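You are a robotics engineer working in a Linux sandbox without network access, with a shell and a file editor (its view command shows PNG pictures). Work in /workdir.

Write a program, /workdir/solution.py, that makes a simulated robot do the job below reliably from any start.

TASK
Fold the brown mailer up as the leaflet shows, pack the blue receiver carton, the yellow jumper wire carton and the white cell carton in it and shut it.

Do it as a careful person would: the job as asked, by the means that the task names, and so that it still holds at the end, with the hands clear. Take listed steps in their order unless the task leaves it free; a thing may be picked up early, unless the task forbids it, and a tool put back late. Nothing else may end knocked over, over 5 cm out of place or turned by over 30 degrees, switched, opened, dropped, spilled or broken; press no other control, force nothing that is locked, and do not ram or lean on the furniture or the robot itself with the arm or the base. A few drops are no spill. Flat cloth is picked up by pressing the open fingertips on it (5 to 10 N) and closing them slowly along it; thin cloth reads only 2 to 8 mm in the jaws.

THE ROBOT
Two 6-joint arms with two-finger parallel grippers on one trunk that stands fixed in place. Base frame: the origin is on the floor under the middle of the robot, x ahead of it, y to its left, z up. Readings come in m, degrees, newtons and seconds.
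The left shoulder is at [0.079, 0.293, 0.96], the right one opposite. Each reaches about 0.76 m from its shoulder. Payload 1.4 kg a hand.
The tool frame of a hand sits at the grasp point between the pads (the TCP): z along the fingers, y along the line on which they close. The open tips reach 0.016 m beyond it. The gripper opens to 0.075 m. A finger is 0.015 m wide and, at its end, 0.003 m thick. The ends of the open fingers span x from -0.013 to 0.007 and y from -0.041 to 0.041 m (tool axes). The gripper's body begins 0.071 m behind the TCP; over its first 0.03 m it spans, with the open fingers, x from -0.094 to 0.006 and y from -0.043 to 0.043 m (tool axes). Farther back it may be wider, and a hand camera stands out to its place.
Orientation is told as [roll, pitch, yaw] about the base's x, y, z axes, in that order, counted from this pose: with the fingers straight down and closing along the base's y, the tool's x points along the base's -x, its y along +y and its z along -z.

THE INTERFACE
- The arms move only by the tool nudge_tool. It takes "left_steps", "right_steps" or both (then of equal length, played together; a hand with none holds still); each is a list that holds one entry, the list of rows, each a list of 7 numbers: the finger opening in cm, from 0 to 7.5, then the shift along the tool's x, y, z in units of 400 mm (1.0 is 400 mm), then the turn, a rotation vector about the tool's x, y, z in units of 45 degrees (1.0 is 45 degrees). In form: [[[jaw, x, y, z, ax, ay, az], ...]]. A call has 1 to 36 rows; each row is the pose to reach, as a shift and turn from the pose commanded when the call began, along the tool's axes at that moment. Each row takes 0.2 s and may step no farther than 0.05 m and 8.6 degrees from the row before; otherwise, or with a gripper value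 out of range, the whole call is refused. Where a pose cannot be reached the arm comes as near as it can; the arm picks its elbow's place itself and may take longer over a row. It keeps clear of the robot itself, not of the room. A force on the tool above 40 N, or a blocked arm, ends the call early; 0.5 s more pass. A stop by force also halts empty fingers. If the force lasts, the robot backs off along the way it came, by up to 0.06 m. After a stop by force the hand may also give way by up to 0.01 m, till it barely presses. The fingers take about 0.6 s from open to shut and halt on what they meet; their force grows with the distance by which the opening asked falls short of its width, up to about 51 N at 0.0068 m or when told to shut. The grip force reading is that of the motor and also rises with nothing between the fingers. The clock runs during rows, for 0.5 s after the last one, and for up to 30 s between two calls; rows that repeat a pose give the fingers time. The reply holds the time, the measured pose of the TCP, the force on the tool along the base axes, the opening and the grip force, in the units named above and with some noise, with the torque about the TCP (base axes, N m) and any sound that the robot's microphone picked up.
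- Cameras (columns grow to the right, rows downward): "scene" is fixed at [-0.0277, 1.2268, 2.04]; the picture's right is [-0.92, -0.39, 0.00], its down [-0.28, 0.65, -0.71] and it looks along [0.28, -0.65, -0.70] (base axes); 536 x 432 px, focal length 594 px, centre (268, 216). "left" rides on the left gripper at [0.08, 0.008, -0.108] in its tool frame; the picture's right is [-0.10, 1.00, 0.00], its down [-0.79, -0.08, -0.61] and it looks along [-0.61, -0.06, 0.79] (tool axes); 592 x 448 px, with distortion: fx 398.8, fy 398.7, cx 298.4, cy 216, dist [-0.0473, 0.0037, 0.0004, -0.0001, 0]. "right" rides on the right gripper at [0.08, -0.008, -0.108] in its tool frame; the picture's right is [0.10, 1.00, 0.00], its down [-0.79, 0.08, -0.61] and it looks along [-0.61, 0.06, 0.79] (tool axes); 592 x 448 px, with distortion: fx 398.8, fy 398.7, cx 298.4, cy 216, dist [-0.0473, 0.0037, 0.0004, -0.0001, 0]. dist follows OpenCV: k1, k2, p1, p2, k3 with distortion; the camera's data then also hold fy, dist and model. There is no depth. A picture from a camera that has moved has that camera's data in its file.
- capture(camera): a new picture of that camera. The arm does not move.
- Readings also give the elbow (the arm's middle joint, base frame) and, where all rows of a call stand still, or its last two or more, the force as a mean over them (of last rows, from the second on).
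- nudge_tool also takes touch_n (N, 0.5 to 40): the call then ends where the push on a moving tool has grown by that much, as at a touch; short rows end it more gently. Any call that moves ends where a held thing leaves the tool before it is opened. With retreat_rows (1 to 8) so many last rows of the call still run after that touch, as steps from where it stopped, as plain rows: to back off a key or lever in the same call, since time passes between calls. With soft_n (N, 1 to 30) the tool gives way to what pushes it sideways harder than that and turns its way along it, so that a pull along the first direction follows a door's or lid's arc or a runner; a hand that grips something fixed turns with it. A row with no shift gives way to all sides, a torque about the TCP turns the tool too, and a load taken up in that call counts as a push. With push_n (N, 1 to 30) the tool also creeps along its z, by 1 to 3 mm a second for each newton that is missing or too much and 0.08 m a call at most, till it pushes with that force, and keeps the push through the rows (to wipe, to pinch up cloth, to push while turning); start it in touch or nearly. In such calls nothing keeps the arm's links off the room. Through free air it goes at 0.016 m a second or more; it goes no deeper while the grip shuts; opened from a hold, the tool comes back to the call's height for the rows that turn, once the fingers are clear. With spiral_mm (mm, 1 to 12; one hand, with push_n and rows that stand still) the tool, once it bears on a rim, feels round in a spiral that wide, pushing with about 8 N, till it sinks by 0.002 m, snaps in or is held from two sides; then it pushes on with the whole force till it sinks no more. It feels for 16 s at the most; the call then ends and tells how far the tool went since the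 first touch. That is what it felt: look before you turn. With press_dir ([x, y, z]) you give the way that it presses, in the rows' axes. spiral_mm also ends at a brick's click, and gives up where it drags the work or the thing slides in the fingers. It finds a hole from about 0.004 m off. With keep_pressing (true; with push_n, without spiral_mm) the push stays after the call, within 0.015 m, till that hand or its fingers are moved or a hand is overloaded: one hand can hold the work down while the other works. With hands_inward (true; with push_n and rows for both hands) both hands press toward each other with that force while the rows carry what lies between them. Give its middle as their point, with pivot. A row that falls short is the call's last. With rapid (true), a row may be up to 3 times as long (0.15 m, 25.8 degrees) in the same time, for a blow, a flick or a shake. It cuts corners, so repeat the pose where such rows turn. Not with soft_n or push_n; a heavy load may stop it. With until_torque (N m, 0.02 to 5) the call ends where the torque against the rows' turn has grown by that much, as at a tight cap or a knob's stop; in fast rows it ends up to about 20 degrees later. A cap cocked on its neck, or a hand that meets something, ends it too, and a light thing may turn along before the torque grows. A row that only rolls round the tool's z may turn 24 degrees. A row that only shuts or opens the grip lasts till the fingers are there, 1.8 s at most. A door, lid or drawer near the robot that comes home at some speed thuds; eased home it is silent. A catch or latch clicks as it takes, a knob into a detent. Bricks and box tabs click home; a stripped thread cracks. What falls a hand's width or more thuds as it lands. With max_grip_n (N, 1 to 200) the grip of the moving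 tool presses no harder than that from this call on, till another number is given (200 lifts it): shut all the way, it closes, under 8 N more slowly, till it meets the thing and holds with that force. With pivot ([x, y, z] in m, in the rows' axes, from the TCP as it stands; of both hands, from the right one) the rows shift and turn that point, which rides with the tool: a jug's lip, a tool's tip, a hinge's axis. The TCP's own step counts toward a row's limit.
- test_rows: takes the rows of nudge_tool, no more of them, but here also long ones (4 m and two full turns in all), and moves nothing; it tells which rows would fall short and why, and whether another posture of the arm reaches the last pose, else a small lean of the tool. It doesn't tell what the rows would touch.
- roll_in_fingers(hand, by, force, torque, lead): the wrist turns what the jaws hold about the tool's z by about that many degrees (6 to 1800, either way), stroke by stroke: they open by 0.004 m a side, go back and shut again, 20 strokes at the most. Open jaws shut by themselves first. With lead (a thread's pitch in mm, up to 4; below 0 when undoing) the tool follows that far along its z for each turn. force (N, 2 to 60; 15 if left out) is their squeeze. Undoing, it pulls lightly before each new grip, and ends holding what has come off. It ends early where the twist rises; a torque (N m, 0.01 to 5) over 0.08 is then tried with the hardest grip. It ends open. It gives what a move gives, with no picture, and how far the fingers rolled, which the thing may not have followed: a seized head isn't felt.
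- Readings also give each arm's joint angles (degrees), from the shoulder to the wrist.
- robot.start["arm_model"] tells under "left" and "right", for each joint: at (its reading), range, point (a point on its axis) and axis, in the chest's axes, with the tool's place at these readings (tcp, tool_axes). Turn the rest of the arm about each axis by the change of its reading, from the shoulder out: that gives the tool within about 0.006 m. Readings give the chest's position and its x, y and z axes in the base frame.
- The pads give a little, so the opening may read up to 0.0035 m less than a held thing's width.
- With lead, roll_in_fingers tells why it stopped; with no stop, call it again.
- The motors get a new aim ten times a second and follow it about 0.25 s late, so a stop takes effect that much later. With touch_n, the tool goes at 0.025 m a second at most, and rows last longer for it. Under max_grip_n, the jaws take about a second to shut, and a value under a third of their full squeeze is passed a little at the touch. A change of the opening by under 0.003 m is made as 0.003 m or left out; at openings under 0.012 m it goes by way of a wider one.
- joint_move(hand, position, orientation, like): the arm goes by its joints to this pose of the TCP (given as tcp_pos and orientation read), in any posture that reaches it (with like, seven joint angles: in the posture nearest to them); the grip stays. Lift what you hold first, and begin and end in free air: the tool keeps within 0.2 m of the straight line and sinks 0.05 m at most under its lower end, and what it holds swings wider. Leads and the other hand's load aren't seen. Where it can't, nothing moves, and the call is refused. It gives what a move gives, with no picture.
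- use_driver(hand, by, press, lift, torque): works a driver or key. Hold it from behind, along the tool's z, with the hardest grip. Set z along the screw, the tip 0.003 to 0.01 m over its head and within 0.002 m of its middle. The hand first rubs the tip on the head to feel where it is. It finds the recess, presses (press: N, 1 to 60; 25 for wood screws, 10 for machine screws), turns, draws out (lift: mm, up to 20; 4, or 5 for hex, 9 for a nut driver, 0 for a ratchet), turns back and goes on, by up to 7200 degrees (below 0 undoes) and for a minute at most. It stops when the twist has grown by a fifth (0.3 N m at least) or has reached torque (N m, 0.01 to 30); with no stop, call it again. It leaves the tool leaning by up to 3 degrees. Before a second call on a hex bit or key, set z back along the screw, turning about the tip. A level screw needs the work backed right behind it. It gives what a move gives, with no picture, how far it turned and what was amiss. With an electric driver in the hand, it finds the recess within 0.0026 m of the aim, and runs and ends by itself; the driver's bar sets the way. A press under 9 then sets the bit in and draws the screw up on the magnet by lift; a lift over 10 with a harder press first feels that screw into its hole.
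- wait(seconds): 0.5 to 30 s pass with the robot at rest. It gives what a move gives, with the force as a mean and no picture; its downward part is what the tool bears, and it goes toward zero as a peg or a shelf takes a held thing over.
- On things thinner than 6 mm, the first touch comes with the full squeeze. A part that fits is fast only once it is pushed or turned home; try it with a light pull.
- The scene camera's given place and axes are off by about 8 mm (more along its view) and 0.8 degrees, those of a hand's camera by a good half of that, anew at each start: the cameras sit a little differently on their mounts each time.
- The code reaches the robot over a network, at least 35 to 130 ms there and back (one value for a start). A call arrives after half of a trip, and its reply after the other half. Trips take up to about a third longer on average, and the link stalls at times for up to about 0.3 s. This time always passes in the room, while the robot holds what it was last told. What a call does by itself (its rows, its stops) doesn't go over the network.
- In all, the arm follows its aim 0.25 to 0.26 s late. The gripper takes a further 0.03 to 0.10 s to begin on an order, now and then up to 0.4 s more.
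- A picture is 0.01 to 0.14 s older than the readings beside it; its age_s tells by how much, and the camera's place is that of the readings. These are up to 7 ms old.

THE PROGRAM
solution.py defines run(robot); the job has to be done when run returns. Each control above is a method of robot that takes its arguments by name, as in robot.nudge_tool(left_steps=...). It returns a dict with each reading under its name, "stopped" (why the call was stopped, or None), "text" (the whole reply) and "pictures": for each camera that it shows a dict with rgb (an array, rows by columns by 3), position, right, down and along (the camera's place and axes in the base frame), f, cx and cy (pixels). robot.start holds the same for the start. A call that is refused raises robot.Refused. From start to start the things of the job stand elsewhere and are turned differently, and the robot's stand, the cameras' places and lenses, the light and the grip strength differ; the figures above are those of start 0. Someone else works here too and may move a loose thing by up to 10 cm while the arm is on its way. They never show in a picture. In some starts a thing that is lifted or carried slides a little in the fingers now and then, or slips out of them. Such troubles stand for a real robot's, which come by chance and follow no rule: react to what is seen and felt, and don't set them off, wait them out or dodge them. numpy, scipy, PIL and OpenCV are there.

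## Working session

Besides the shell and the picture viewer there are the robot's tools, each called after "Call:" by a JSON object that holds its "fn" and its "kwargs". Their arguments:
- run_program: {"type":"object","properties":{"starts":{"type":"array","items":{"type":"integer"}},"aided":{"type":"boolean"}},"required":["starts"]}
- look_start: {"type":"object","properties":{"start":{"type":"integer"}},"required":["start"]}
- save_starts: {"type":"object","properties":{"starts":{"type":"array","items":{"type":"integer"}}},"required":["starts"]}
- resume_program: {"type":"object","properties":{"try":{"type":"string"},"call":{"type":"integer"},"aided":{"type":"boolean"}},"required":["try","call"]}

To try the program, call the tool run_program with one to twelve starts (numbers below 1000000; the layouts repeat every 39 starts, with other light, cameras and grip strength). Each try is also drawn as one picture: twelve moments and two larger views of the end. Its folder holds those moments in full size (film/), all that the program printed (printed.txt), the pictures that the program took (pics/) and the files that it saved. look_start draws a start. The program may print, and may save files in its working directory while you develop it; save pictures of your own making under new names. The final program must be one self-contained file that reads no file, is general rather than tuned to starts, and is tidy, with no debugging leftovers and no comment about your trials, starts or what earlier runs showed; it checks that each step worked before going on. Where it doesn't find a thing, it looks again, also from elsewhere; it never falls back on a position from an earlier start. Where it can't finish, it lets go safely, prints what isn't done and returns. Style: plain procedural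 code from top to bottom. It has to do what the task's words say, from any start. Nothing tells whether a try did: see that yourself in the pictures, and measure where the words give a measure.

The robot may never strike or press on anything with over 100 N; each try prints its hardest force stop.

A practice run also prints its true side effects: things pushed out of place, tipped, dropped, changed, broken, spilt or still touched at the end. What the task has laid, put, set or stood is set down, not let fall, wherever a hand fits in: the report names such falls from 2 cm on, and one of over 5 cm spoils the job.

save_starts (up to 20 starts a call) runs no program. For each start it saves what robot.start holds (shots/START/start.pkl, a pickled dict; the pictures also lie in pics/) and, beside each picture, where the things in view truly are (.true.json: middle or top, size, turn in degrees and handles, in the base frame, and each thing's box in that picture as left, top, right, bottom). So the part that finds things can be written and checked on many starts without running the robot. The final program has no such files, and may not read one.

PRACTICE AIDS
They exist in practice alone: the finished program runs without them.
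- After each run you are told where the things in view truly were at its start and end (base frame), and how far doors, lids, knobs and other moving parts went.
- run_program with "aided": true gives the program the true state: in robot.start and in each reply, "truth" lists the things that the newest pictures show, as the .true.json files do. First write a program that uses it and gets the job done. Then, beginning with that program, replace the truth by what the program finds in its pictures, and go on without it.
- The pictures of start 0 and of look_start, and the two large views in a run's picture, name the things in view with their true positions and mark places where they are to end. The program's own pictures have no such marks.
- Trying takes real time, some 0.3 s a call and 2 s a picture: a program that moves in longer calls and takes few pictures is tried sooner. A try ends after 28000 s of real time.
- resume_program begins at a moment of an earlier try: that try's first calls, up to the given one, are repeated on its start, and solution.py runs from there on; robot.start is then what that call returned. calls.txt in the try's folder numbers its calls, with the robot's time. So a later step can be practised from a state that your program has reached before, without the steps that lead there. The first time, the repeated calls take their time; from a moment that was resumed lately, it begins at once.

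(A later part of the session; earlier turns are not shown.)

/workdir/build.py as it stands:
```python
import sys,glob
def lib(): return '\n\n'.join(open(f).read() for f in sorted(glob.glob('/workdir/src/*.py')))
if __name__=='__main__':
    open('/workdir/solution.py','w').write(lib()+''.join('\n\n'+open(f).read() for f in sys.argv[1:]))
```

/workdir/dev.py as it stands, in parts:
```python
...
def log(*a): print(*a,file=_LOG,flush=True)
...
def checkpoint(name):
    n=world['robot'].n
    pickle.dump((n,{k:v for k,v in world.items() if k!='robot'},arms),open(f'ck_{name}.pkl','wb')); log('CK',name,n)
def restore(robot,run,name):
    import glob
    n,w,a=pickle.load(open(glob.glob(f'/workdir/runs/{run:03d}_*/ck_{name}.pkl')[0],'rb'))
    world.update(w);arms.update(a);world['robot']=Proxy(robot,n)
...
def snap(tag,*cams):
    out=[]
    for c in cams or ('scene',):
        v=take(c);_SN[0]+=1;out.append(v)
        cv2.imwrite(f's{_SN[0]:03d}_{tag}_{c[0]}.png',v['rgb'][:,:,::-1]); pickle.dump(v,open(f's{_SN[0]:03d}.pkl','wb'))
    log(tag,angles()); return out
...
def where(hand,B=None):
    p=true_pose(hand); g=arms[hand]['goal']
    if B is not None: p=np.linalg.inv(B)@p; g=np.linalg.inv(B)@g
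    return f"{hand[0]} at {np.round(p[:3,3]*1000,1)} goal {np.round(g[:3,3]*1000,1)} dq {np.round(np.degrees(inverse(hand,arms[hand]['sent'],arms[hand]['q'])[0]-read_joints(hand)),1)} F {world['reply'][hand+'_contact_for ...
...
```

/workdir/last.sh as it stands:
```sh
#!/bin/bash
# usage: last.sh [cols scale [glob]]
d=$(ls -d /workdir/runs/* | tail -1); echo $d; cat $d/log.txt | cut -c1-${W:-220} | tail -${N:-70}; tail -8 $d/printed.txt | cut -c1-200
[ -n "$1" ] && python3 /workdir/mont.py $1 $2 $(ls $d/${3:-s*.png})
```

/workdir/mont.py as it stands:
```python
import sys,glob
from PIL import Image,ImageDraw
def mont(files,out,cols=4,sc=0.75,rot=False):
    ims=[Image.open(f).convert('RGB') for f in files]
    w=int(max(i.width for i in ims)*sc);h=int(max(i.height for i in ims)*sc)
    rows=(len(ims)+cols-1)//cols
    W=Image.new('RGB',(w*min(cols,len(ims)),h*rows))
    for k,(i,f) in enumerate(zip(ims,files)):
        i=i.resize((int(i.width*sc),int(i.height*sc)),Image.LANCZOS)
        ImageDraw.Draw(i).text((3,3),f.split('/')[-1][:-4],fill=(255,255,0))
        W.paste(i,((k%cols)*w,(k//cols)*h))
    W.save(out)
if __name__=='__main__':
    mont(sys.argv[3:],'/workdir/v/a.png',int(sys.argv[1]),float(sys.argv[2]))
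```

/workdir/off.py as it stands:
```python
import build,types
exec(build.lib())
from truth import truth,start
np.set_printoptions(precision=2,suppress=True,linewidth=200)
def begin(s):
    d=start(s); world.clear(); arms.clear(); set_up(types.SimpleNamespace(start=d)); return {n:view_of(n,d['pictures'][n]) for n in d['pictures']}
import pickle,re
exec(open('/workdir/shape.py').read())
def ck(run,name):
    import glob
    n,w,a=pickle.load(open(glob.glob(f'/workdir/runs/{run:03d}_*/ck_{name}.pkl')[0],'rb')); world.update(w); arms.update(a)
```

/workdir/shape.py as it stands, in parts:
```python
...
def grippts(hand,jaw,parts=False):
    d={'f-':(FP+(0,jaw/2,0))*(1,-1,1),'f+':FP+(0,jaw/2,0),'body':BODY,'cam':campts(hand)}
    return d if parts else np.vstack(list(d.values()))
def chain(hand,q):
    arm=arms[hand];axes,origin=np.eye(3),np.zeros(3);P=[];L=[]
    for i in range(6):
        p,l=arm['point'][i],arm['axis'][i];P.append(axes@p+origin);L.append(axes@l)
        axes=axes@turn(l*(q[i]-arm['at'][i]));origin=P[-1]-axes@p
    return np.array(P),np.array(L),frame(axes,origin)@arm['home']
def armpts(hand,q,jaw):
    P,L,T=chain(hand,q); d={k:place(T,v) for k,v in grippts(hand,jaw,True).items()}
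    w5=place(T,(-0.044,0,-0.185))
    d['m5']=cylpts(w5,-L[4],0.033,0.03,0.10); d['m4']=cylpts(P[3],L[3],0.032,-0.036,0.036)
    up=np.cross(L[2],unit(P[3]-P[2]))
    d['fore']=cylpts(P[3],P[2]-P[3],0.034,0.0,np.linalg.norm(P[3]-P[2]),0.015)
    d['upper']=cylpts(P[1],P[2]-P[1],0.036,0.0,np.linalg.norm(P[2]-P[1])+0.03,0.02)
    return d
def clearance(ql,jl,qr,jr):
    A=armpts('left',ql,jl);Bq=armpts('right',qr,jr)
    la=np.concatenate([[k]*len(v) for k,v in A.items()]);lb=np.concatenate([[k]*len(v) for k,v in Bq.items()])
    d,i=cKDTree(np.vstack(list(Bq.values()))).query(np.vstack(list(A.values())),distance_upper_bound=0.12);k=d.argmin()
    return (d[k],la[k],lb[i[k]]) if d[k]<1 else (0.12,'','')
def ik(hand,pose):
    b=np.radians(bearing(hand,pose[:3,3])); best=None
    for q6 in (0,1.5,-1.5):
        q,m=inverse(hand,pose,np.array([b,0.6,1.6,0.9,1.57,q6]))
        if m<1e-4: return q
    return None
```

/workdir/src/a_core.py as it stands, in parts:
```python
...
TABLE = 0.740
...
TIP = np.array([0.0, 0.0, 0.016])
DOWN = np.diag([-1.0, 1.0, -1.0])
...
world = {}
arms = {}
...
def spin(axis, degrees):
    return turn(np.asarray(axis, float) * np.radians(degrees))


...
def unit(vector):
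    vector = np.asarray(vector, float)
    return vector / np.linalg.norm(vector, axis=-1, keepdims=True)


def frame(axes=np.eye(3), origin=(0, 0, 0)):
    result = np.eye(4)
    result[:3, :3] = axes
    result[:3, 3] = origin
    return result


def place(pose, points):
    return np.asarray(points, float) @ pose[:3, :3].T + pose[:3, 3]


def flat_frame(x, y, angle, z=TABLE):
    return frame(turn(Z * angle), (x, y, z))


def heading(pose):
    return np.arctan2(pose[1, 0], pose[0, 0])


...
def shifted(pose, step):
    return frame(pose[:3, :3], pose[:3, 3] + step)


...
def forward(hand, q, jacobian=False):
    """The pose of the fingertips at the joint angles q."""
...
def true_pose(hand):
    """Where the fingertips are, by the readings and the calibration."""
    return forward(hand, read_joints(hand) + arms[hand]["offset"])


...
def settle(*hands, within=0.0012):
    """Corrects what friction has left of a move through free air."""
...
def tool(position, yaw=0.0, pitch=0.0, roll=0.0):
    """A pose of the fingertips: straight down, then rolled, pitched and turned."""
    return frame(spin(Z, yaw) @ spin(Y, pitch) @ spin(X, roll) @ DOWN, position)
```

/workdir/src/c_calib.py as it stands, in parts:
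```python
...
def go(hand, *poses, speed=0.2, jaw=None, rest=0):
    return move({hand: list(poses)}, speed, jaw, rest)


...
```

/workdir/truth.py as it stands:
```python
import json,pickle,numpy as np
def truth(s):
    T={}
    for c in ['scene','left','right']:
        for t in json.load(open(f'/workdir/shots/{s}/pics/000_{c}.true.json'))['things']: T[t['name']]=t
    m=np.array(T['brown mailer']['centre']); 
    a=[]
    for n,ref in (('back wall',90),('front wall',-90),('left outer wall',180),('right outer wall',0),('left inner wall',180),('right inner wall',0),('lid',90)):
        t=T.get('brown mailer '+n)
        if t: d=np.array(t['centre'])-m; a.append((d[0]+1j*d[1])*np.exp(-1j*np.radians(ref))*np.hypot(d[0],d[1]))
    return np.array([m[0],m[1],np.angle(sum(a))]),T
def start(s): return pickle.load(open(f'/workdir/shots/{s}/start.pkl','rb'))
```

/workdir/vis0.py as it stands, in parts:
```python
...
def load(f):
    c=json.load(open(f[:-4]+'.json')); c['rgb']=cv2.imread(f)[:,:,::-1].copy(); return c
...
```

```bash
cd /workdir; python3 - <<'E'
from off import *
ck(7,'cal'); D=[]
for qr,jr,qs,t in pickle.load(open('runs/018_start2/probe.pkl','rb')):
    m=re.search(r'\(row (\d+): the arm would meet the other arm; short by ([\d.]+)',t)
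    if not m or int(m.group(1))<2: continue
    r=int(m.group(1))-1; s=float(m.group(2))
    D.append((chain('left',qs[r]+(qs[r-1]-qs[r])*s/0.0079),chain('right',qr),jr))
def seg(a,b,n=30): return np.linspace(a,b,n)
def sk(c):
    P,L,T=c; w5=place(T,(-0.044,0,-0.185))
    return {'fore':seg(P[2],P[3]),'w':seg(P[3],w5),'p4p5':seg(P[3],P[4]),'p5p6':seg(P[4],P[5]),'mot':seg(w5,place(T,(-0.044,0,-0.11))),'p6tcp':seg(P[5],place(T,-TIP))}
res={}
for a,b,j in D:
    A,Bq=sk(a),sk(b)
    for k in A:
        for l in Bq: res.setdefault(tuple(sorted((k,l))),{}).setdefault(id(a),[]).append(np.linalg.norm(A[k][:,None]-Bq[l][None],axis=2).min())
for k,v in res.items():
    x=np.sort([min(y) for y in v.values()])*1000; print(k,np.percentile(x,[0,5,15,30,50,70,90,100]).round())
P,L,T=D[0][0]; print(place(np.linalg.inv(T),P))
E
```

```text
('fore', 'fore') [ 74. 137. 151. 157. 165. 176. 203. 235.]
('fore', 'w') [ 74. 129. 138. 145. 151. 161. 178. 219.]
('fore', 'p4p5') [ 71.  98. 109. 118. 129. 141. 169. 198.]
('fore', 'p5p6') [ 80.  98. 109. 118. 130. 141. 168. 199.]
('fore', 'mot') [107. 129. 137. 145. 151. 159. 178. 231.]
('fore', 'p6tcp') [121. 132. 143. 151. 158. 168. 184. 245.]
('w', 'w') [111. 128. 134. 139. 144. 149. 169. 227.]
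('p4p5', 'w') [ 91. 100. 104. 108. 112. 122. 142. 188.]
('p5p6', 'w') [ 91. 100. 104. 107. 112. 122. 142. 188.]
('mot', 'w') [ 94. 101. 113. 123. 133. 138. 157. 226.]
('p6tcp', 'w') [ 81. 103. 118. 124. 135. 138. 151. 221.]
('p4p5', 'p4p5') [ 87.  91.  97. 104. 108. 114. 135. 206.]
('p4p5', 'p5p6') [ 81.  89.  95.  99. 106. 111. 132. 187.]
('mot', 'p4p5') [ 81.  86.  94. 102. 111. 121. 135. 187.]
('p4p5', 'p6tcp') [ 79.  86.  96. 105. 118. 126. 146. 183.]
('p5p6', 'p5p6') [ 81.  89.  96. 100. 109. 121. 144. 187.]
('mot', 'p5p6') [ 78.  84.  93. 100. 108. 118. 132. 187.]
('p5p6', 'p6tcp') [ 51.  83.  95. 103. 111. 121. 134. 183.]
('mot', 'mot') [ 77.  86.  97. 104. 119. 133. 149. 222.]
('mot', 'p6tcp') [ 23.  71.  81.  95. 106. 127. 145. 195.]
('p6tcp', 'p6tcp') [  5.  30.  55.  83. 105. 125. 151. 206.]
[[ 0.24 -0.22  0.  ]
 [ 0.22 -0.23 -0.03]
 [ 0.07 -0.23 -0.25]
 [-0.07 -0.02 -0.25]
 [-0.07  0.03 -0.18]
 [-0.04  0.   -0.15]]
```

```bash
cd /workdir; cat > fitcol.py <<'E'
from off import *
ck(7,'cal'); D=[]
def frames(hand,q):
    P,L,T=chain(hand,q); w5=place(T,(-0.044,0,-0.185))
    a=-L[4]; d=unit(w5-P[3]-(w5-P[3])@a*a); F4=frame(np.c_[a,np.cross(d,a),d],w5)
    z=T[:3,2]; F5=frame(np.c_[a,np.cross(z,a),z],w5)
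    return P,F4,F5,T
for qr,jr,qs,t in pickle.load(open('runs/018_start2/probe.pkl','rb')):
    m=re.search(r'\(row (\d+): the arm would meet the other arm; short by ([\d.]+)',t)
    if not m or int(m.group(1))<2: continue
    r=int(m.group(1))-1; s=float(m.group(2))
    D.append((frames('left',qs[r]+(qs[r-1]-qs[r])*s/0.0079),frames('right',qr),jr,r,np.degrees(qs[r]).round(),np.degrees(qr).round()))
print(len(D))
S=[[np.array([d[h][k] if k else d[h][0] for d in D]) for k in range(4)] for h in (0,1)]
def spheres(h,x):
    P,F4,F5,T=S[h]; C=[];R=[]
    for s in np.linspace(0,0.5,6): C.append(P[:,3]+s*(P[:,2]-P[:,3]));R.append(x[0])
    for F,p in zip((F4,F5,T,T,T),x[1:].reshape(-1,4)): C.append(F[:,:3,:3]@p[:3]+F[:,:3,3]);R.append(p[3])
    return np.stack(C,1),np.array(R)
def res(x,full=False):
    (A,ra),(B,rb)=spheres(0,x),spheres(1,x)
    d=np.linalg.norm(A[:,:,None]-B[:,None],axis=3)-ra[:,None]-rb[None]
    return d.reshape(len(A),-1).min(1)
rng=np.random.default_rng(0);out=[]
x0=np.r_[0.04, 0.06,0,0,0.04, 0,0,0,0.04, -0.044,0,-0.13,0.04, 0.085,0,-0.135,0.02, -0.044,0,-0.09,0.04]
for i in range(150):
    f=least_squares(res,x0+rng.normal(0,0.015,len(x0)),loss='cauchy',f_scale=0.004,max_nfev=60); out.append((f.cost,f.x,f.fun))
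out.sort(key=lambda o:o[0])
for c,x,r in out[:3]: print(c,(x[0]*1000).round(),(x[1:].reshape(-1,4)*1000).round().tolist(),np.percentile(r*1000,[0,5,25,50,75,95,100]).round())
r=out[0][2]
for i in np.argsort(-abs(r))[:10]: print(round(r[i]*1000),D[i][2:])
E
timeout 500 python3 fitcol.py
```

```text
101
0.0008282870783801153 35.0 [[80.0, -31.0, 8.0, 25.0], [-74.0, -4.0, 1.0, 20.0], [-47.0, 5.0, -190.0, 45.0], [66.0, 0.0, -154.0, 20.0], [-70.0, 38.0, -108.0, 21.0]] [-36.  -9.  -2.   0.   4.  23.  40.]
0.0008615161181192072 48.0 [[74.0, -2.0, 3.0, 36.0], [-61.0, 2.0, -5.0, 41.0], [-29.0, 3.0, -107.0, 43.0], [91.0, -2.0, -146.0, 9.0], [-101.0, 5.0, -124.0, 14.0]] [-27. -17.  -5.  -0.   2.  16.  34.]
0.0008740321515363778 52.0 [[66.0, -0.0, 7.0, 38.0], [-58.0, -2.0, 4.0, 41.0], [-30.0, -22.0, -139.0, 14.0], [88.0, 12.0, -91.0, 16.0], [-58.0, -11.0, -86.0, 27.0]] [-30. -18.  -3.  -0.   3.  16.  45.]
40 (np.float64(0.075), 11, array([ 12.,  12., 110.,  33.,  62., -82.]), array([ 53.,  38.,  81.,  53., 112., -36.]))
-36 (np.float64(0.075), 18, array([ 27.,  41.,  82.,  68.,  74., -92.]), array([ 53.,  38.,  81.,  53., 112., -36.]))
36 (np.float64(0.0), 20, array([43., 17., 97., 42., 99., 16.]), array([ 34.,  24., 102.,  35.,  63., -65.]))
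31 (np.float64(0.075), 8, array([ 14.,  16., 101.,  38.,  66., -84.]), array([ 51.,  39.,  80.,  55., 122.,  31.]))
26 (np.float64(0.0), 6, array([ 60.,  -3., 121.,  62.,  92., -46.]), array([ 51.,  23., 105.,  23., 112., -13.]))
24 (np.float64(0.075), 12, array([ 44.,  21., 109.,  58.,  96., -48.]), array([ 31.,  49.,  61.,  79.,  54., -74.]))
23 (np.float64(0.0), 17, array([ 40.,  34., 100.,  48.,  77., -14.]), array([ 32.,  24., 101.,  36.,  84.,  77.]))
17 (np.float64(0.075), 7, array([ 40., -19., 137.,  32.,  80., -57.]), array([ 51.,  39.,  80.,  55., 122.,  31.]))
15 (np.float64(0.075), 19, array([ 42.,  27., 117.,  22., 116., -29.]), array([ 36.,  19., 109.,  28.,  94.,  80.]))
-15 (np.float64(0.0), 32, array([ 41.,  44.,  75.,  52., 109.,  62.]), array([ 27.,  24., 107.,  27.,  69.,  65.]))
```

```bash
cd /workdir; python3 - <<'E'
from off import *
ck(7,'cal'); print(arms['left']['axis'],arms['left']['point'],np.degrees(arms['left']['range']))
E
sed -i 's/a=-L\[4\];/a=unit(P[4]-w5);/' fitcol.py; sed -i 's/cylpts(w5,-L\[4\]/cylpts(w5,P[4]-w5/' shape.py; timeout 500 python3 fitcol.py
```

```text
[[ 0.    0.   -1.  ]
 [ 0.52  0.86  0.  ]
 [ 0.52  0.86  0.  ]
 [ 0.52  0.86  0.  ]
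 [ 0.86 -0.52  0.02]
 [-0.    0.03  1.  ]] [[0.06 0.3  0.92]
 [0.08 0.29 0.96]
 [0.14 0.25 1.21]
 [0.35 0.12 1.19]
 [0.39 0.1  1.12]
 [0.35 0.12 1.08]] [[-148.  173.]
 [ -88.  118.]
 [   2.  175.]
 [ -88.   88.]
 [   2.  178.]
 [-118.  118.]]
101
0.0007238070834761982 46.0 [[82.0, -0.0, 5.0, 30.0], [9.0, 3.0, 4.0, 33.0], [-99.0, -9.0, -99.0, 9.0], [87.0, -3.0, -144.0, 10.0], [-27.0, 2.0, -103.0, 40.0]] [-28. -18.  -3.  -0.   2.  15.  34.]
0.0007460070284769061 49.0 [[72.0, 1.0, 5.0, 35.0], [23.0, 7.0, 7.0, 37.0], [15.0, 34.0, -94.0, -7.0], [94.0, -8.0, -142.0, 6.0], [-49.0, 1.0, -102.0, 37.0]] [-26. -11.  -3.   0.   2.  15.  29.]
0.0007814680316547565 46.0 [[82.0, -0.0, 5.0, 30.0], [9.0, 2.0, 6.0, 34.0], [-77.0, 19.0, -86.0, 14.0], [87.0, -3.0, -144.0, 10.0], [-25.0, 9.0, -81.0, 34.0]] [-27. -12.  -2.  -0.   4.  18.  33.]
34 (np.float64(0.075), 12, array([ 44.,  21., 109.,  58.,  96., -48.]), array([ 31.,  49.,  61.,  79.,  54., -74.]))
-28 (np.float64(0.075), 26, array([46., 28., 81., 64., 87.,  1.]), array([ 31.,  49.,  61.,  79.,  54., -74.]))
-26 (np.float64(0.0), 27, array([33., 43., 82., 32., 76.,  4.]), array([ 51.,  23., 105.,  23., 112., -13.]))
-22 (np.float64(0.075), 27, array([ 51.,  22.,  94.,  40., 106., -22.]), array([ 31.,  49.,  61.,  79.,  54., -74.]))
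22 (np.float64(0.075), 7, array([ 40., -19., 137.,  32.,  80., -57.]), array([ 51.,  39.,  80.,  55., 122.,  31.]))
-19 (np.float64(0.075), 19, array([ 31.,  47.,  76.,  72.,  57., -92.]), array([ 49.,  27.,  97.,  42.,  95., -75.]))
18 (np.float64(0.0), 16, array([ 38.,   8., 109.,  38.,  84., -36.]), array([ 40.,  32.,  87.,  51.,  78., -56.]))
-18 (np.float64(0.075), 11, array([ 60.,  19., 109.,  47., 119.,   0.]), array([ 51.,  39.,  80.,  55., 122.,  31.]))
-18 (np.float64(0.075), 24, array([ 43.,  31., 101.,  46., 107.,  67.]), array([ 35.,  23., 101.,  38.,  90.,  84.]))
17 (np.float64(0.0), 18, array([ 32.,  -7., 136.,  28.,  73., -70.]), array([ 51.,  42.,  74.,  60., 110., -20.]))
```

```bash
cd /workdir; cat > fitcol2.py <<'E'
from off import *
ck(7,'cal'); tab=[]
def parts(hand,q,j):
    d=armpts(hand,q,j); d['f']=np.vstack([d.pop('f-'),d.pop('f+')]); b=d.pop('body'); h=-place(np.linalg.inv(forward(hand,q)),b)[:,2]
    d['plate']=b[h<0.108]; d['grm']=b[(h>=0.108)&(h<0.152)]; d['m6']=b[h>=0.152]; return d
for qr,jr,qs,t in pickle.load(open('runs/018_start2/probe.pkl','rb')):
    m=re.search(r'\(row (\d+): the arm would meet the other arm; short by ([\d.]+)',t)
    if not m or int(m.group(1))<2: continue
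    r=int(m.group(1))-1; s=float(m.group(2))
    q=qs[r]+(qs[r-1]-qs[r])*s/0.0079
    A=parts('left',q,0.075);Bq=parts('right',qr,jr); d={}
    for b in Bq:
        T=cKDTree(Bq[b])
        for a in A:
            k=tuple(sorted((a,b))); d[k]=min(d.get(k,1),T.query(A[a])[0].min())
    tab.append(d)
pickle.dump(tab,open('tab.pkl','wb'))
for k in tab[0]:
    x=np.sort([d[k] for d in tab])*1000
    if x[0]<45: print(k,x[:16].round().astype(int))
E
python3 fitcol2.py
```

```text
('cam', 'cam') [ 1  2  2  4  4 15 26 26 27 31 33 35 37 40 42 47]
('cam', 'm5') [ 2  2  3  4  4  4  5  5  6 12 15 16 18 20 24 30]
('cam', 'm4') [ 3 18 25 26 35 35 42 45 46 50 51 57 60 66 68 68]
('cam', 'fore') [19 39 42 43 48 58 60 65 65 66 73 74 77 81 81 82]
('cam', 'f') [ 1  1  1  2  2  5  7  9 12 15 20 21 22 23 23 23]
('cam', 'plate') [ 1  1  1  1  1  1  2  2  2  2  6  7  8 13 15 17]
('cam', 'grm') [ 1  1  2  2  2  3  4  5  6 10 13 15 17 21 21 22]
('cam', 'm6') [ 2  4  4  4  6  8 10 11 11 14 21 24 27 27 30 32]
('m5', 'm5') [1 1 1 1 1 2 2 2 2 2 2 2 2 2 2 3]
('m4', 'm5') [1 3 3 3 3 3 3 3 4 4 4 4 5 5 5 6]
('fore', 'm5') [ 2  3  3  4  4  7  8  8  9 10 11 11 12 12 14 14]
('f', 'm5') [1 1 1 1 1 2 2 2 2 3 3 3 4 5 5 5]
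('m5', 'plate') [1 1 1 1 2 2 2 2 2 2 2 3 3 3 3 3]
('grm', 'm5') [ 2  2  2  3  3  3  3  3  3  3  4  4  6  9  9 11]
('m5', 'm6') [2 2 4 4 4 4 5 5 5 5 7 7 8 8 8 9]
('m4', 'm4') [26 40 43 45 53 53 54 55 58 58 58 59 62 62 62 63]
('fore', 'm4') [ 4 18 45 52 56 58 72 72 73 73 73 74 74 74 74 75]
('f', 'm4') [30 38 39 42 45 47 53 56 57 57 59 59 59 59 66 66]
('m4', 'plate') [23 23 31 32 33 41 42 46 46 50 52 54 54 55 55 55]
('grm', 'm4') [28 34 34 40 45 46 48 49 49 53 54 57 57 58 60 60]
('fore', 'fore') [ 22  46  74  76  82  82  86  92  93  93  93  93  95  97  98 101]
('fore', 'plate') [38 45 46 46 46 56 57 61 63 67 67 67 68 69 69 72]
('fore', 'm6') [40 41 65 67 68 68 68 68 69 71 74 75 76 77 77 79]
('f', 'f') [0 0 0 0 0 0 1 1 1 1 1 1 1 1 1 1]
('f', 'plate') [0 0 0 0 1 1 1 1 1 1 1 1 1 1 1 1]
('f', 'grm') [0 1 1 1 1 1 1 1 1 2 2 2 2 2 2 2]
('f', 'm6') [ 6  6  6  7  9 10 11 12 13 14 15 15 16 17 17 20]
('plate', 'plate') [1 1 1 1 1 1 1 1 1 1 1 2 2 2 2 2]
('grm', 'plate') [0 1 1 2 2 2 2 2 3 3 3 3 3 4 4 4]
('m6', 'plate') [ 3  4  4  5  7 11 11 12 12 12 14 14 15 15 17 19]
('grm', 'grm') [ 4 10 15 15 21 25 26 26 29 30 30 33 34 34 35 36]
('grm', 'm6') [20 26 30 33 33 34 34 34 34 36 36 36 37 37 39 40]
```

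```bash
cd /workdir
cat > o1.py <<'E'
from off import *
import itertools
ck(7,'cal'); B=world['box']; H=np.degrees(heading(B))+90
def L(y,z,lean=5,x=-0.03,yaw=-90):
    p=tool(place(B,(x,y,z)),H+yaw,0,lean); return shifted(p,p[:3,1]*0.0375)
qs=[ik('left',p) for p in (L(-0.117,0),L(-0.06,0.06),L(-0.03,0.04))]
print(np.degrees(qs))
out=[]
for pt in ((0.03,0.045),(0.06,0.04),(0.075,0.04)):
  for yaw,pitch,roll in itertools.product((-40,0,40,80,120),(-35,-15,10),(-35,0,35)):
    p=tool(place(B,(*pt,0.003)),yaw,pitch,roll); q=ik('right',p)
    if q is None: continue
    if place(p,grippts('right',0))[:,2].min()<TABLE-0.004: continue
    c=min(clearance(a,0.075,q,0) for a in qs); out.append((round(c[0]*1000),pt,yaw,pitch,roll,c[1:]))
for o in sorted(out)[::-1][:14]: print(o)
E
python3 o1.py
```

```text
[[ 34.68  30.67 121.44  23.71  92.72 -57.13]
 [ 29.96  30.56 103.89  41.16  92.37 -61.84]
 [ 27.94  37.75  97.07  40.71  92.21 -63.85]]
(33, (0.075, 0.04), 0, 10, 35, (np.str_('f+'), np.str_('body')))
(27, (0.075, 0.04), 0, -15, 35, (np.str_('f+'), np.str_('body')))
(23, (0.075, 0.04), 0, -35, 35, (np.str_('f+'), np.str_('body')))
(20, (0.06, 0.04), 0, 10, 35, (np.str_('f+'), np.str_('body')))
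(15, (0.06, 0.04), 0, -15, 35, (np.str_('f+'), np.str_('body')))
(12, (0.075, 0.04), 40, -15, 35, (np.str_('f+'), np.str_('body')))
(9, (0.075, 0.04), -40, 10, 35, (np.str_('f-'), np.str_('cam')))
(8, (0.06, 0.04), 0, -35, 35, (np.str_('f+'), np.str_('body')))
(5, (0.075, 0.04), 40, -35, 35, (np.str_('f+'), np.str_('body')))
(2, (0.075, 0.04), -40, -15, 35, (np.str_('body'), np.str_('cam')))
(2, (0.06, 0.04), 40, -35, 35, (np.str_('f+'), np.str_('body')))
(2, (0.06, 0.04), -40, 10, 35, (np.str_('f-'), np.str_('cam')))
(2, (0.03, 0.045), 0, -15, 35, (np.str_('f+'), np.str_('body')))
(1, (0.075, 0.04), 120, -15, 0, (np.str_('m5'), np.str_('m4')))
```

```bash
cd /workdir; cat > o1.py <<'E'
from off import *
import itertools
ck(7,'cal'); B=world['box']; H=np.degrees(heading(B))+90
def L(y,z,lean=5,x=0.0,yaw=-90,pitch=0):
    p=tool(place(B,(x,y,z)),H+yaw,pitch,lean); return shifted(p,p[:3,1]*0.0375)
qs=[ik('left',p) for p in (L(-0.117,0,x=-0.025),L(-0.06,0.06,x=-0.025),L(-0.04,0.04,x=-0.025))]
out=[]
for pt in ((-0.02,0.09),(0.0,0.045),(0.03,0.045)):
  for yaw,pitch,roll in itertools.product((-20,0,20,40,60,130,150),(-15,10,30),(-50,-35,35,50)):
    p=tool(place(B,(*pt,0.003)),yaw,pitch,roll); q=ik('right',p)
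    if q is None: continue
    if place(p,grippts('right',0))[:,2].min()<TABLE-0.001: continue
    c=min(clearance(a,0.075,q,0) for a in qs); out.append((round(c[0]*1000),pt,yaw,pitch,roll,str(c[1])+str(c[2]),np.degrees(q).round()))
for o in sorted(out,key=lambda o:-o[0])[:24]: print(o)
E
python3 o1.py
```

```text
(22, (0.03, 0.045), 0, 10, 50, 'f+body', array([28., 77., 50., 30., 43., 43.]))
(20, (0.03, 0.045), 20, -15, 50, 'f+body', array([30., 74., 52., 29., 43., 14.]))
(17, (0.03, 0.045), -20, 10, 50, 'bodycam', array([30., 63., 84., -6., 55., 67.]))
(17, (0.03, 0.045), 0, -15, 50, 'f+body', array([31., 61., 83., -5., 55., 37.]))
(16, (0.03, 0.045), -20, -15, 50, 'f+body', array([ 35.,  55.,  99., -23.,  72.,  56.]))
(11, (0.0, 0.045), 0, 10, 50, 'f+body', array([31., 82., 40., 33., 44., 46.]))
(10, (-0.02, 0.09), 0, -15, 50, 'f+body', array([33., 76., 51., 11., 56., 39.]))
(10, (0.0, 0.045), 20, -15, 50, 'f+body', array([32., 80., 41., 32., 44., 17.]))
(7, (0.0, 0.045), 0, -15, 50, 'f+body', array([34., 64., 77., -3., 57., 40.]))
(2, (-0.02, 0.09), -20, -15, 50, 'f+cam', array([ 36.,  66.,  74., -10.,  73.,  57.]))
(2, (-0.02, 0.09), 0, -15, 35, 'm5fore', array([36., 81., 31., 35., 70., 37.]))
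(2, (0.03, 0.045), 0, -15, 35, 'f+body', array([35., 60., 75., 13., 70., 36.]))
(1, (-0.02, 0.09), -20, -15, 35, 'm5m4', array([39., 69., 57., 17., 83., 56.]))
(1, (-0.02, 0.09), -20, 10, 50, 'f+cam', array([32., 77., 54., 10., 56., 69.]))
(1, (-0.02, 0.09), 130, -15, -50, 'f+f-', array([ 47.,  62.,  84., -18.,  86., -74.]))
(1, (-0.02, 0.09), 130, 10, -35, 'f+f+', array([ 52.,  71.,  56.,  19., 105., -85.]))
(1, (-0.02, 0.09), 150, -15, -35, 'f+body', array([ 41.,  67.,  59.,  22.,  67., -97.]))
(1, (0.0, 0.045), -20, -15, 35, 'f+body', array([41., 58., 80.,  5., 84., 58.]))
(1, (0.0, 0.045), -20, -15, 50, 'm5m5', array([ 38.,  58.,  93., -21.,  74.,  58.]))
(1, (0.0, 0.045), -20, 10, 35, 'm5m4', array([34., 71., 56., 28., 63., 64.]))
(1, (0.0, 0.045), -20, 10, 50, 'f+cam', array([33., 66., 78., -4., 56., 70.]))
(1, (0.0, 0.045), 0, -15, 35, 'f+body', array([38., 64., 67., 16., 71., 39.]))
(1, (0.0, 0.045), 20, -15, 35, 'm5fore', array([36., 78., 38., 40., 60., 18.]))
(1, (0.0, 0.045), 130, -15, -50, 'bodybody', array([ 49.,  55., 100., -27.,  88., -73.]))
```

```bash
cd /workdir; cat > e.py <<'E'
def run(robot):
    restore(robot,7,'cal'); B=world['box']; H=np.degrees(heading(B))+90; V=lambda *v: B[:3,:3]@np.array(v,float)
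    hp=lambda z: tool(place(B,(0.075,0.0,z)),30,-10,30)
    go('right',hp(0.06),hp(0.015),jaw=0.0,rest=2); go('right',hp(0.005),(hp(0.004),-16*Z),speed=0.04,rest=2); log(where('right',B))
    checkpoint('hold')
    def L(x,z,lean=5,pitch=0,yaw=8):
        R=spin(Z,H)@spin(X,-lean)@spin(Z,yaw)@spin(Y,pitch)@DOWN
        return frame(R,place(B,(x,0,z))-R@(-0.005,0.0375,0))
    def tip(): return np.round(1000*place(np.linalg.inv(B)@true_pose('left'),[(-0.005,0.0375,0),(0.0065,0.0375,0)]),1).tolist()
    def show(t): log(tip(),where('left',B)[-70:]); snap(t,'left')
    go('left',L(-0.232,0.06,yaw=-8),L(-0.232,0.01,yaw=-8),jaw=0.075,rest=2); settle('left'); 
    M=lambda x,z,lean=5,pitch=0,yaw=-8:L(x,z,lean,pitch,yaw)
    go('left',M(-0.230,0.001),(M(-0.228,0.0),-4*Z),speed=0.03,rest=1); log(tip())
    go('left',(M(-0.220,0.0),-4*Z+V(4,0,0)),(M(-0.220,0.0),-4*Z+V(7,0,0)),(M(-0.220,0.0),V(5,0,0)),speed=0.03,rest=1); show('touch')
    go('left',(M(-0.219,0.018),V(5,0,-0.5)),speed=0.03,rest=1); show('up')
    go('left',(M(-0.219,0.018,5,-30),V(5,0,-0.5)),speed=0.03,rest=1); show('pitch')
    go('left',(M(-0.219,0.018,20,-30,0),V(5,0,-0.5)),speed=0.03,rest=1); show('lean20')
    go('left',(M(-0.219,0.018,40,-30,0),V(5,0,-0.5)),speed=0.03,rest=1); show('lean40')
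    go('left',M(-0.200,0.018,50,-20,0),speed=0.03,rest=1); show('in')
    go('left',M(-0.180,0.018,50,0,0),speed=0.03,rest=1); show('in2')
    checkpoint('under')
E
python3 build.py dev.py e.py
```

```text
(no output)
```

Call:
{"fn": "resume_program", "kwargs": {"try": "007_start2", "call": 28, "aided": true}}

```text
start 2: the program ran to its end; ended at 75 s after 22 calls; force stops 0; side effects: spares box is still touched; spares box left inner is still touched; picture: runs/019_start2/film.png
truly, at the start (base frame, m): brown mailer middle [0.432, 0.118, 0.741], turned -93.0 degrees; blue receiver carton middle [0.301, -0.089, 0.748], turned 82.0 degrees; brown mailer inside top [0.436, 0.118, 0.743], turned -93.0 degrees; yellow jumper wire carton middle [0.376, -0.183, 0.748], turned 23.0 degrees; white cell carton middle [0.542, -0.108, 0.749], turned 130.0 degrees; brown mailer front wall middle [0.347, 0.122, 0.741], turned to 0.0 degrees (shut 90.0, open 0.0); brown mailer right inner wall middle [0.423, -0.073, 0.741], turned to 0.0 degrees (shut 90.0, open 0.0); brown mailer left front ear middle [0.354, 0.233, 0.741], turned to -0.0 degrees (shut 90.0, open 0.0); brown mailer right front ear middle [0.343, 0.011, 0.741], turned to -0.0 degrees (shut 90.0, open 0.0); brown mailer right wall top middle [0.424, -0.039, 0.741], turned to 0.0 degrees (shut 90.0, open 0.0); brown mailer left outer wall middle [0.438, 0.24, 0.741], turned to -0.0 degrees (shut 90.0, open 0.0); brown mailer right outer wall middle [0.426, -0.004, 0.741], turned to -0.0 degrees (shut 90.0, open 0.0); brown mailer left wall top middle [0.44, 0.275, 0.741], turned to 0.0 degrees (shut 90.0, open 0.0); brown mailer back wall middle [0.518, 0.114, 0.741], turned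 to -0.0 degrees (shut 90.0, open 0.0); brown mailer left inner wall middle [0.442, 0.309, 0.741], turned to 0.0 degrees (shut 90.0, open 0.0); brown mailer right back ear middle [0.511, 0.003, 0.741], turned to 0.0 degrees (shut 90.0, open 0.0)
truly, at the end (base frame, m): brown mailer middle [0.434, 0.117, 0.741], turned -94.0 degrees; blue receiver carton middle [0.301, -0.089, 0.748], turned 82.0 degrees; brown mailer inside top [0.438, 0.117, 0.743], turned -94.0 degrees; yellow jumper wire carton middle [0.376, -0.183, 0.748], turned 23.0 degrees; white cell carton middle [0.542, -0.108, 0.749], turned 130.0 degrees; brown mailer left inner wall middle [0.447, 0.306, 0.758], turned to 5.3 degrees (shut 90.0, open 0.0); brown mailer right outer wall middle [0.425, -0.005, 0.741], turned to 0.0 degrees (shut 90.0, open 0.0); brown mailer left wall top middle [0.445, 0.274, 0.748], turned to 5.7 degrees (shut 90.0, open 0.0); brown mailer right wall top middle [0.423, -0.04, 0.741], turned to -0.0 degrees (shut 90.0, open 0.0); brown mailer left outer wall middle [0.443, 0.239, 0.744], turned to 5.4 degrees (shut 90.0, open 0.0); brown mailer right back ear middle [0.51, 0.0, 0.742], turned to 0.0 degrees (shut 90.0, open 0.0); brown mailer right front ear middle [0.342, 0.012, 0.742], turned to 0.0 degrees (shut 90.0, open 0.0); brown mailer right inner wall middle [0.42, -0.074, 0.742], turned to -0.0 degrees (shut 90.0, open 0.0); brown mailer back wall middle [0.519, 0.111, 0.741], turned to 0.0 degrees (shut 90.0, open 0.0); brown mailer left front ear middle [0.358, 0.234, 0.742], turned to -0.0 degrees (shut 90.0, open 0.0); brown mailer front wall middle [0.349, 0.123, 0.742], turned to 0.0 degrees (shut 90.0, open 0.0)
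truly, parts that move: brown mailer front wall turns from 90 (shut) to 0 (open) degrees: 0 at the start, 0 to 0 on the way, 0 at the end; brown mailer right inner wall turns from 90 (shut) to 0 (open) degrees: 0 at the start, 0 to 0 on the way, -0 at the end; brown mailer left front ear turns from 90 (shut) to 0 (open) degrees: -0 at the start, -0 to -0 on the way, -0 at the end; brown mailer right front ear turns from 90 (shut) to 0 (open) degrees: -0 at the start, -0 to -0 on the way, 0 at the end; brown mailer right wall top turns from 90 (shut) to 0 (open) degrees: 0 at the start, 0 to 0 on the way, -0 at the end; brown mailer left outer wall turns from 90 (shut) to 0 (open) degrees: -0 at the start, -0 to 7.1 on the way, 5.4 at the end; brown mailer right outer wall turns from 90 (shut) to 0 (open) degrees: -0 at the start, -0 to -0 on the way, 0 at the end; brown mailer left wall top turns from 90 (shut) to 0 (open) degrees: 0 at the start, 0 to 5.7 on the way, 5.7 at the end
```

```bash
cd /workdir; ./last.sh 4 0.6
```

```text
/workdir/runs/019_start2
r at [74.4  2.9  0.6] goal [75.  0.  4.] dq [ 0.2  6.2  2.8 -0.6  6.8 -1. ] F [-1.2, -1.5, 16.8]
CK hold 30
[[-230.5, 0.9, 0.7], [-232.1, -10.5, 0.5]]
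[[-227.1, 1.3, 1.5], [-228.6, -10.1, 1.4]] .7  -10.2    3.2] dq [ 2.2  0.2  1.5 -1.2 -7.   2.3] F [3.9, 6.6, 4.6]
touch  | [0.432, 0.118, 0.741] -93.0 t0
[[-217.0, 0.4, 13.3], [-218.4, -11.0, 13.2]]   -10.2   21.2] dq [ 1.7 -2.4 -0.9  2.1 -5.4  1.5] F [-1.2, 4.6, -4.0]
up liw=2 low=3 lwt=2 | [0.432, 0.118, 0.741] -93.0 t0
[[-216.4, -5.2, 15.7], [-217.3, -15.2, 10.0]] 4   -9.5   18.7] dq [ 0.8 -1.5  1.  -1.2 -6.2  2. ] F [5.2, 3.9, -1.9]
pitch liw=4 low=2 lwt=4 | [0.431, 0.117, 0.741] -92.0 t0
[[-216.3, -5.5, 14.4], [-214.4, -15.6, 9.3]] 9   -4.3   28.5] dq [ 0.7  1.3 -0.8  2.1 -6.2  2. ] F [-5.9, 1.2, 2.1]
lean20 liw=4 low=2 lwt=4 | [0.431, 0.117, 0.741] -92.0 t0
[[-205.7, -5.8, 16.7], [-202.1, -15.9, 12.7]]    -4.3   40.2] dq [ 0.1  1.4 -0.9  2.6 -3.5 -0.6] F [-4.1, -0.4, 2.0]
lean40 liw=4 low=7 lwt=5 | [0.431, 0.117, 0.741] -92.0 t0
[[-203.3, 3.7, 15.6], [-200.5, -7.1, 12.8]]    -4.7   45.6] dq [-0.1  1.3 -1.   2.1 -2.6 -0.9] F [-3.9, -2.9, 0.8]
in liw=4 low=7 lwt=4 | [0.431, 0.117, 0.741] -92.0 t0
[[-200.6, 5.1, 13.7], [-200.6, -6.4, 13.3]] 9   -5.    46.7] dq [ 1.5  1.8 -0.9  3.  -2.2 -0.8] F [-7.0, 1.1, 2.0]
in2 liw=5 low=5 lwt=6 | [0.434, 0.117, 0.741] -94.0 t0
CK under 50
```

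View /workdir/v/a.png

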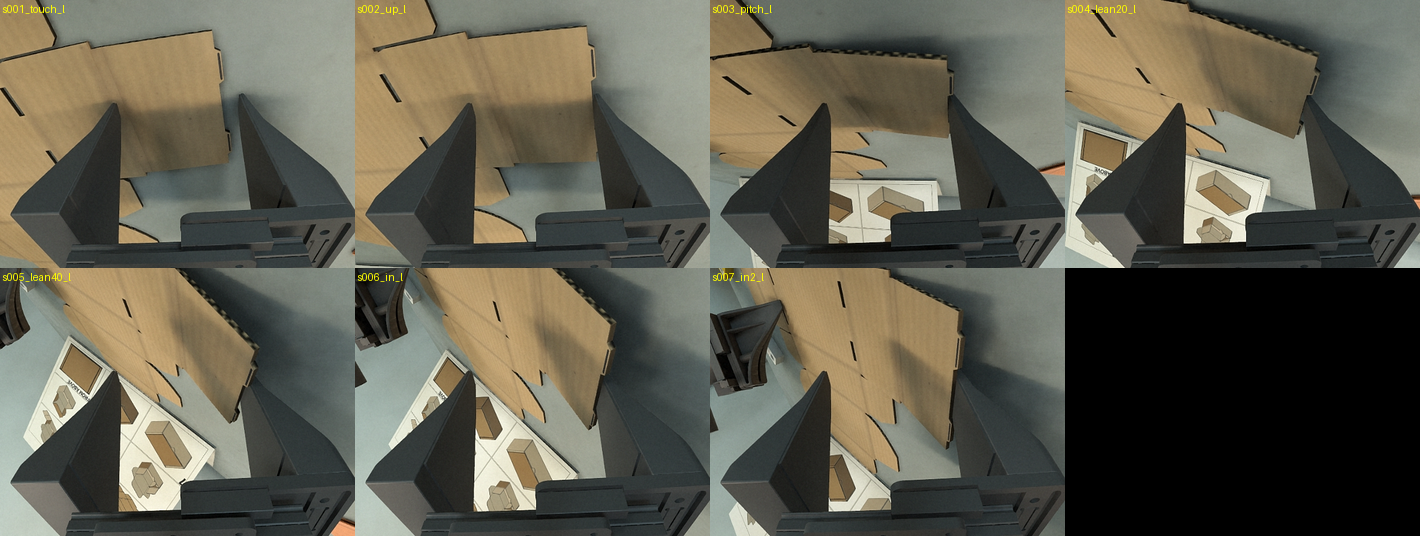

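```bash
cd /workdir
cat > e.py <<'E'
def run(robot):
    restore(robot,19,'under'); B=world['box']; H=np.degrees(heading(B))+90; V=lambda *v: B[:3,:3]@np.array(v,float)
    def L(x,z,lean=50,pitch=0,yaw=0):
        R=spin(Z,H)@spin(X,-lean)@spin(Z,yaw)@spin(Y,pitch)@DOWN
        return frame(R,place(B,(x,0,z))-R@(0,0.0375,0))
    def tip(): return np.round(1000*place(np.linalg.inv(B)@true_pose('left'),[(0,0.0375,0)]),1).tolist()
    def show(t): log(tip(),where('left',B)[-60:]); snap(t,'left')
    A=lambda a,r,lean=50: L(-0.091-r*np.cos(np.radians(a)),r*np.sin(np.radians(a)),lean)
    low=A(3,0.108)
    for top in (20,30,40,50,60):
        go('left',*[A(a,0.108-0.0002*a) for a in range(10,top+1,10)],speed=0.06,rest=2); show(f'a{top}')
        go('left',*[A(a,0.108-0.0002*a) for a in range(top-10,9,-10)],low,speed=0.06,rest=3); show(f'rel')
    checkpoint('set')
E
python3 build.py dev.py e.py
```

```text
(no output)
```

Call:
{"fn": "resume_program", "kwargs": {"try": "019_start2", "call": 50, "aided": true}}

```text
start 2: the program ran to its end; ended at 104 s after 20 calls; force stops 0; side effects: spares box is still touched; picture: runs/020_start2/film.png
truly, at the start (base frame, m): brown mailer middle [0.432, 0.118, 0.741], turned -93.0 degrees; blue receiver carton middle [0.301, -0.089, 0.748], turned 82.0 degrees; brown mailer inside top [0.436, 0.118, 0.743], turned -93.0 degrees; yellow jumper wire carton middle [0.376, -0.183, 0.748], turned 23.0 degrees; white cell carton middle [0.542, -0.108, 0.749], turned 130.0 degrees; brown mailer front wall middle [0.347, 0.122, 0.741], turned to 0.0 degrees (shut 90.0, open 0.0); brown mailer right inner wall middle [0.423, -0.073, 0.741], turned to 0.0 degrees (shut 90.0, open 0.0); brown mailer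 left front ear middle [0.354, 0.233, 0.741], turned to -0.0 degrees (shut 90.0, open 0.0); brown mailer right front ear middle [0.343, 0.011, 0.741], turned to -0.0 degrees (shut 90.0, open 0.0); brown mailer right wall top middle [0.424, -0.039, 0.741], turned to 0.0 degrees (shut 90.0, open 0.0); brown mailer left outer wall middle [0.438, 0.24, 0.741], turned to -0.0 degrees (shut 90.0, open 0.0); brown mailer right outer wall middle [0.426, -0.004, 0.741], turned to -0.0 degrees (shut 90.0, open 0.0); brown mailer left wall top middle [0.44, 0.275, 0.741], turned to 0.0 degrees (shut 90.0, open 0.0); brown mailer back wall middle [0.518, 0.114, 0.741], turned to -0.0 degrees (shut 90.0, open 0.0); brown mailer left inner wall middle [0.442, 0.309, 0.741], turned to 0.0 degrees (shut 90.0, open 0.0); brown mailer right back ear middle [0.511, 0.003, 0.741], turned to 0.0 degrees (shut 90.0, open 0.0)
truly, at the end (base frame, m): brown mailer middle [0.434, 0.117, 0.741], turned -94.0 degrees; blue receiver carton middle [0.301, -0.089, 0.748], turned 82.0 degrees; brown mailer inside top [0.438, 0.117, 0.743], turned -94.0 degrees; yellow jumper wire carton middle [0.376, -0.183, 0.748], turned 23.0 degrees; white cell carton middle [0.542, -0.108, 0.749], turned 130.0 degrees; brown mailer left inner wall middle [0.448, 0.3, 0.781], turned to 1.3 degrees (shut 90.0, open 0.0); brown mailer left wall top middle [0.446, 0.269, 0.767], turned to 1.3 degrees (shut 90.0, open 0.0); brown mailer right outer wall middle [0.425, -0.005, 0.742], turned to 0.2 degrees (shut 90.0, open 0.0); brown mailer left outer wall middle [0.443, 0.237, 0.753], turned to 22.0 degrees (shut 90.0, open 0.0); brown mailer right wall top middle [0.422, -0.04, 0.742], turned to -0.0 degrees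 (shut 90.0, open 0.0); brown mailer right back ear middle [0.51, 0.0, 0.742], turned to 0.2 degrees (shut 90.0, open 0.0); brown mailer right front ear middle [0.342, 0.012, 0.742], turned to 0.2 degrees (shut 90.0, open 0.0); brown mailer right inner wall middle [0.42, -0.074, 0.742], turned to -0.0 degrees (shut 90.0, open 0.0); brown mailer back wall middle [0.52, 0.11, 0.741], turned to 0.0 degrees (shut 90.0, open 0.0); brown mailer left front ear middle [0.359, 0.234, 0.742], turned to -0.0 degrees (shut 90.0, open 0.0); brown mailer left back ear middle [0.527, 0.221, 0.742], turned to 0.0 degrees (shut 90.0, open 0.0)
truly, parts that move: brown mailer front wall turns from 90 (shut) to 0 (open) degrees: 0 at the start, 0 to 0 on the way, 0 at the end; brown mailer right inner wall turns from 90 (shut) to 0 (open) degrees: 0 at the start, 0 to 0 on the way, -0 at the end; brown mailer left front ear turns from 90 (shut) to 0 (open) degrees: -0 at the start, -0 to -0 on the way, -0 at the end; brown mailer right front ear turns from 90 (shut) to 0 (open) degrees: -0 at the start, -0 to 0.2 on the way, 0.2 at the end; brown mailer right wall top turns from 90 (shut) to 0 (open) degrees: 0 at the start, 0 to 0 on the way, -0 at the end; brown mailer left outer wall turns from 90 (shut) to 0 (open) degrees: -0 at the start, -0 to 50 on the way, 22 at the end; brown mailer right outer wall turns from 90 (shut) to 0 (open) degrees: -0 at the start, -0 to 0.2 on the way, 0.2 at the end; brown mailer left wall top turns from 90 (shut) to 0 (open) degrees: 0 at the start, 0 to 9 on the way, 1.3 at the end
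```

```bash
cd /workdir; ./last.sh 5 0.45
```

```text
/workdir/runs/020_start2
[[-193.7, -2.8, 32.7]]  64.3] dq [ 0.6 -1.7  0.5  1.7 -2.3  0.8] F [7.4, 4.3, -2.9]
a20 liw=6 low=13 lwt=7 | [0.434, 0.117, 0.741] -94.0 t0
[[-202.7, -1.2, 6.6]] 34.4] dq [-0.1  1.4 -0.7 -2.3 -0.  -0.8] F [-9.6, -3.8, 2.2]
rel liw=4 low=4 lwt=4 | [0.434, 0.117, 0.741] -94.0 t0
[[-185.3, -1.9, 45.6]]  79.7] dq [ 0.8 -2.4  1.   1.4 -2.   1.6] F [7.7, 4.8, -3.5]
a30 liw=8 low=18 lwt=9 | [0.434, 0.117, 0.742] -94.0 t0
[[-200.9, 2.1, 5.8]] 34.4] dq [-0.1  1.5 -1.1 -1.3  0.9 -0.6] F [-6.9, -4.2, 2.3]
rel liw=2 low=6 lwt=3 | [0.434, 0.117, 0.741] -94.0 t0
[[-174.1, -1.0, 59.2]]  93. ] dq [ 0.7 -2.   0.6 -0.9 -2.3  1.5] F [6.9, 6.1, -2.5]
a40 liw=8 low=27 lwt=9 | [0.434, 0.117, 0.742] -94.0 t0
[[-199.0, 3.0, 7.0]] 34.4] dq [-0.4  1.5 -0.9 -1.4  0.9 -0.9] F [-6.6, -3.5, 2.8]
rel liw=1 low=10 lwt=1 | [0.434, 0.117, 0.741] -94.0 t0
[[-161.1, -0.2, 68.4]] 103.8] dq [ 0.8 -2.3  0.8 -0.7 -2.4  1. ] F [7.7, 5.3, -1.9]
a50 liw=5 low=38 lwt=6 | [0.434, 0.117, 0.741] -94.0 t0
[[-198.8, 3.2, 7.7]] 34.4] dq [-0.4  1.7 -1.2 -1.2  1.2 -0.9] F [-6.9, -5.2, 1.9]
rel liw=1 low=16 lwt=1 | [0.434, 0.117, 0.741] -94.0 t0
[[-145.7, -0.8, 78.9]] 111.9] dq [ 0.7 -1.9  0.8 -1.2 -2.4  1.3] F [7.7, 5.3, -1.4]
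a60 liw=4 low=50 lwt=5 | [0.434, 0.117, 0.741] -94.0 t0
[[-199.7, 1.9, 6.6]] 34.4] dq [-0.2  1.6 -1.4 -1.2  1.1 -0.7] F [-6.4, -4.7, 1.5]
rel liw=1 low=22 lwt=1 | [0.434, 0.117, 0.741] -94.0 t0
CK set 70
```

View /workdir/v/a.png

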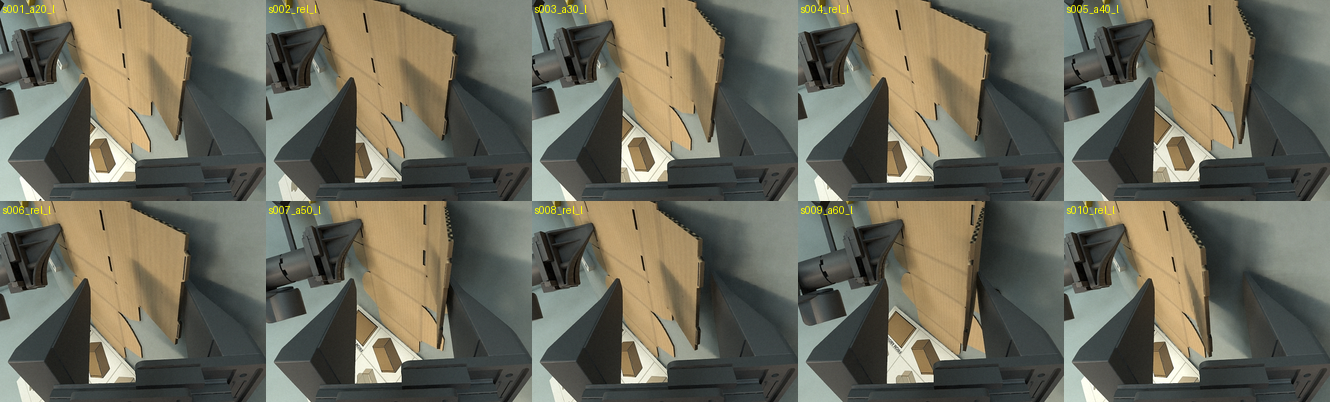

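```bash
cd /workdir; cat > e.py <<'E'
def run(robot):
    restore(robot,20,'set'); B=world['box']@flat_frame(0.001,0.002,np.radians(-1),0); H=np.degrees(heading(B))+90
    def L(x,z,lean=50): return frame(spin(Z,H)@spin(X,-lean)@DOWN,place(B,(x,0,z)))
    def tip(): return np.round(1000*place(np.linalg.inv(B)@true_pose('left'),[(0,0,0)]),1).tolist()
    def show(t,c='left'): log(tip(),where('left',B)[-56:]); snap(t,c)
    def A(a,r=0.052):
        c,s=np.cos(np.radians(a)),np.sin(np.radians(a)); return L(-0.091-r*c-0.004*s,0.0015+r*s-0.004*c,np.clip(105-a,30,58))
    go('left',L(-0.26,0.03,55),speed=0.06); go('left',L(-0.26,0.012,58),jaw=0.0,rest=3); go('left',L(-0.17,0.008,58),speed=0.06)
    for top in (70,90,110,130,150,165):
        go('left',*[A(a) for a in range(30,top+1,5)],speed=0.08,rest=2); show(f'a{top}','scene')
        go('left',*[A(a) for a in range(top-10,29,-10)],speed=0.08,rest=3); show(f'rel','scene')
    world['robot'].wait(seconds=20); show('rel20','scene')
    checkpoint('set')
E
python3 build.py dev.py e.py
```

```text
(no output)
```

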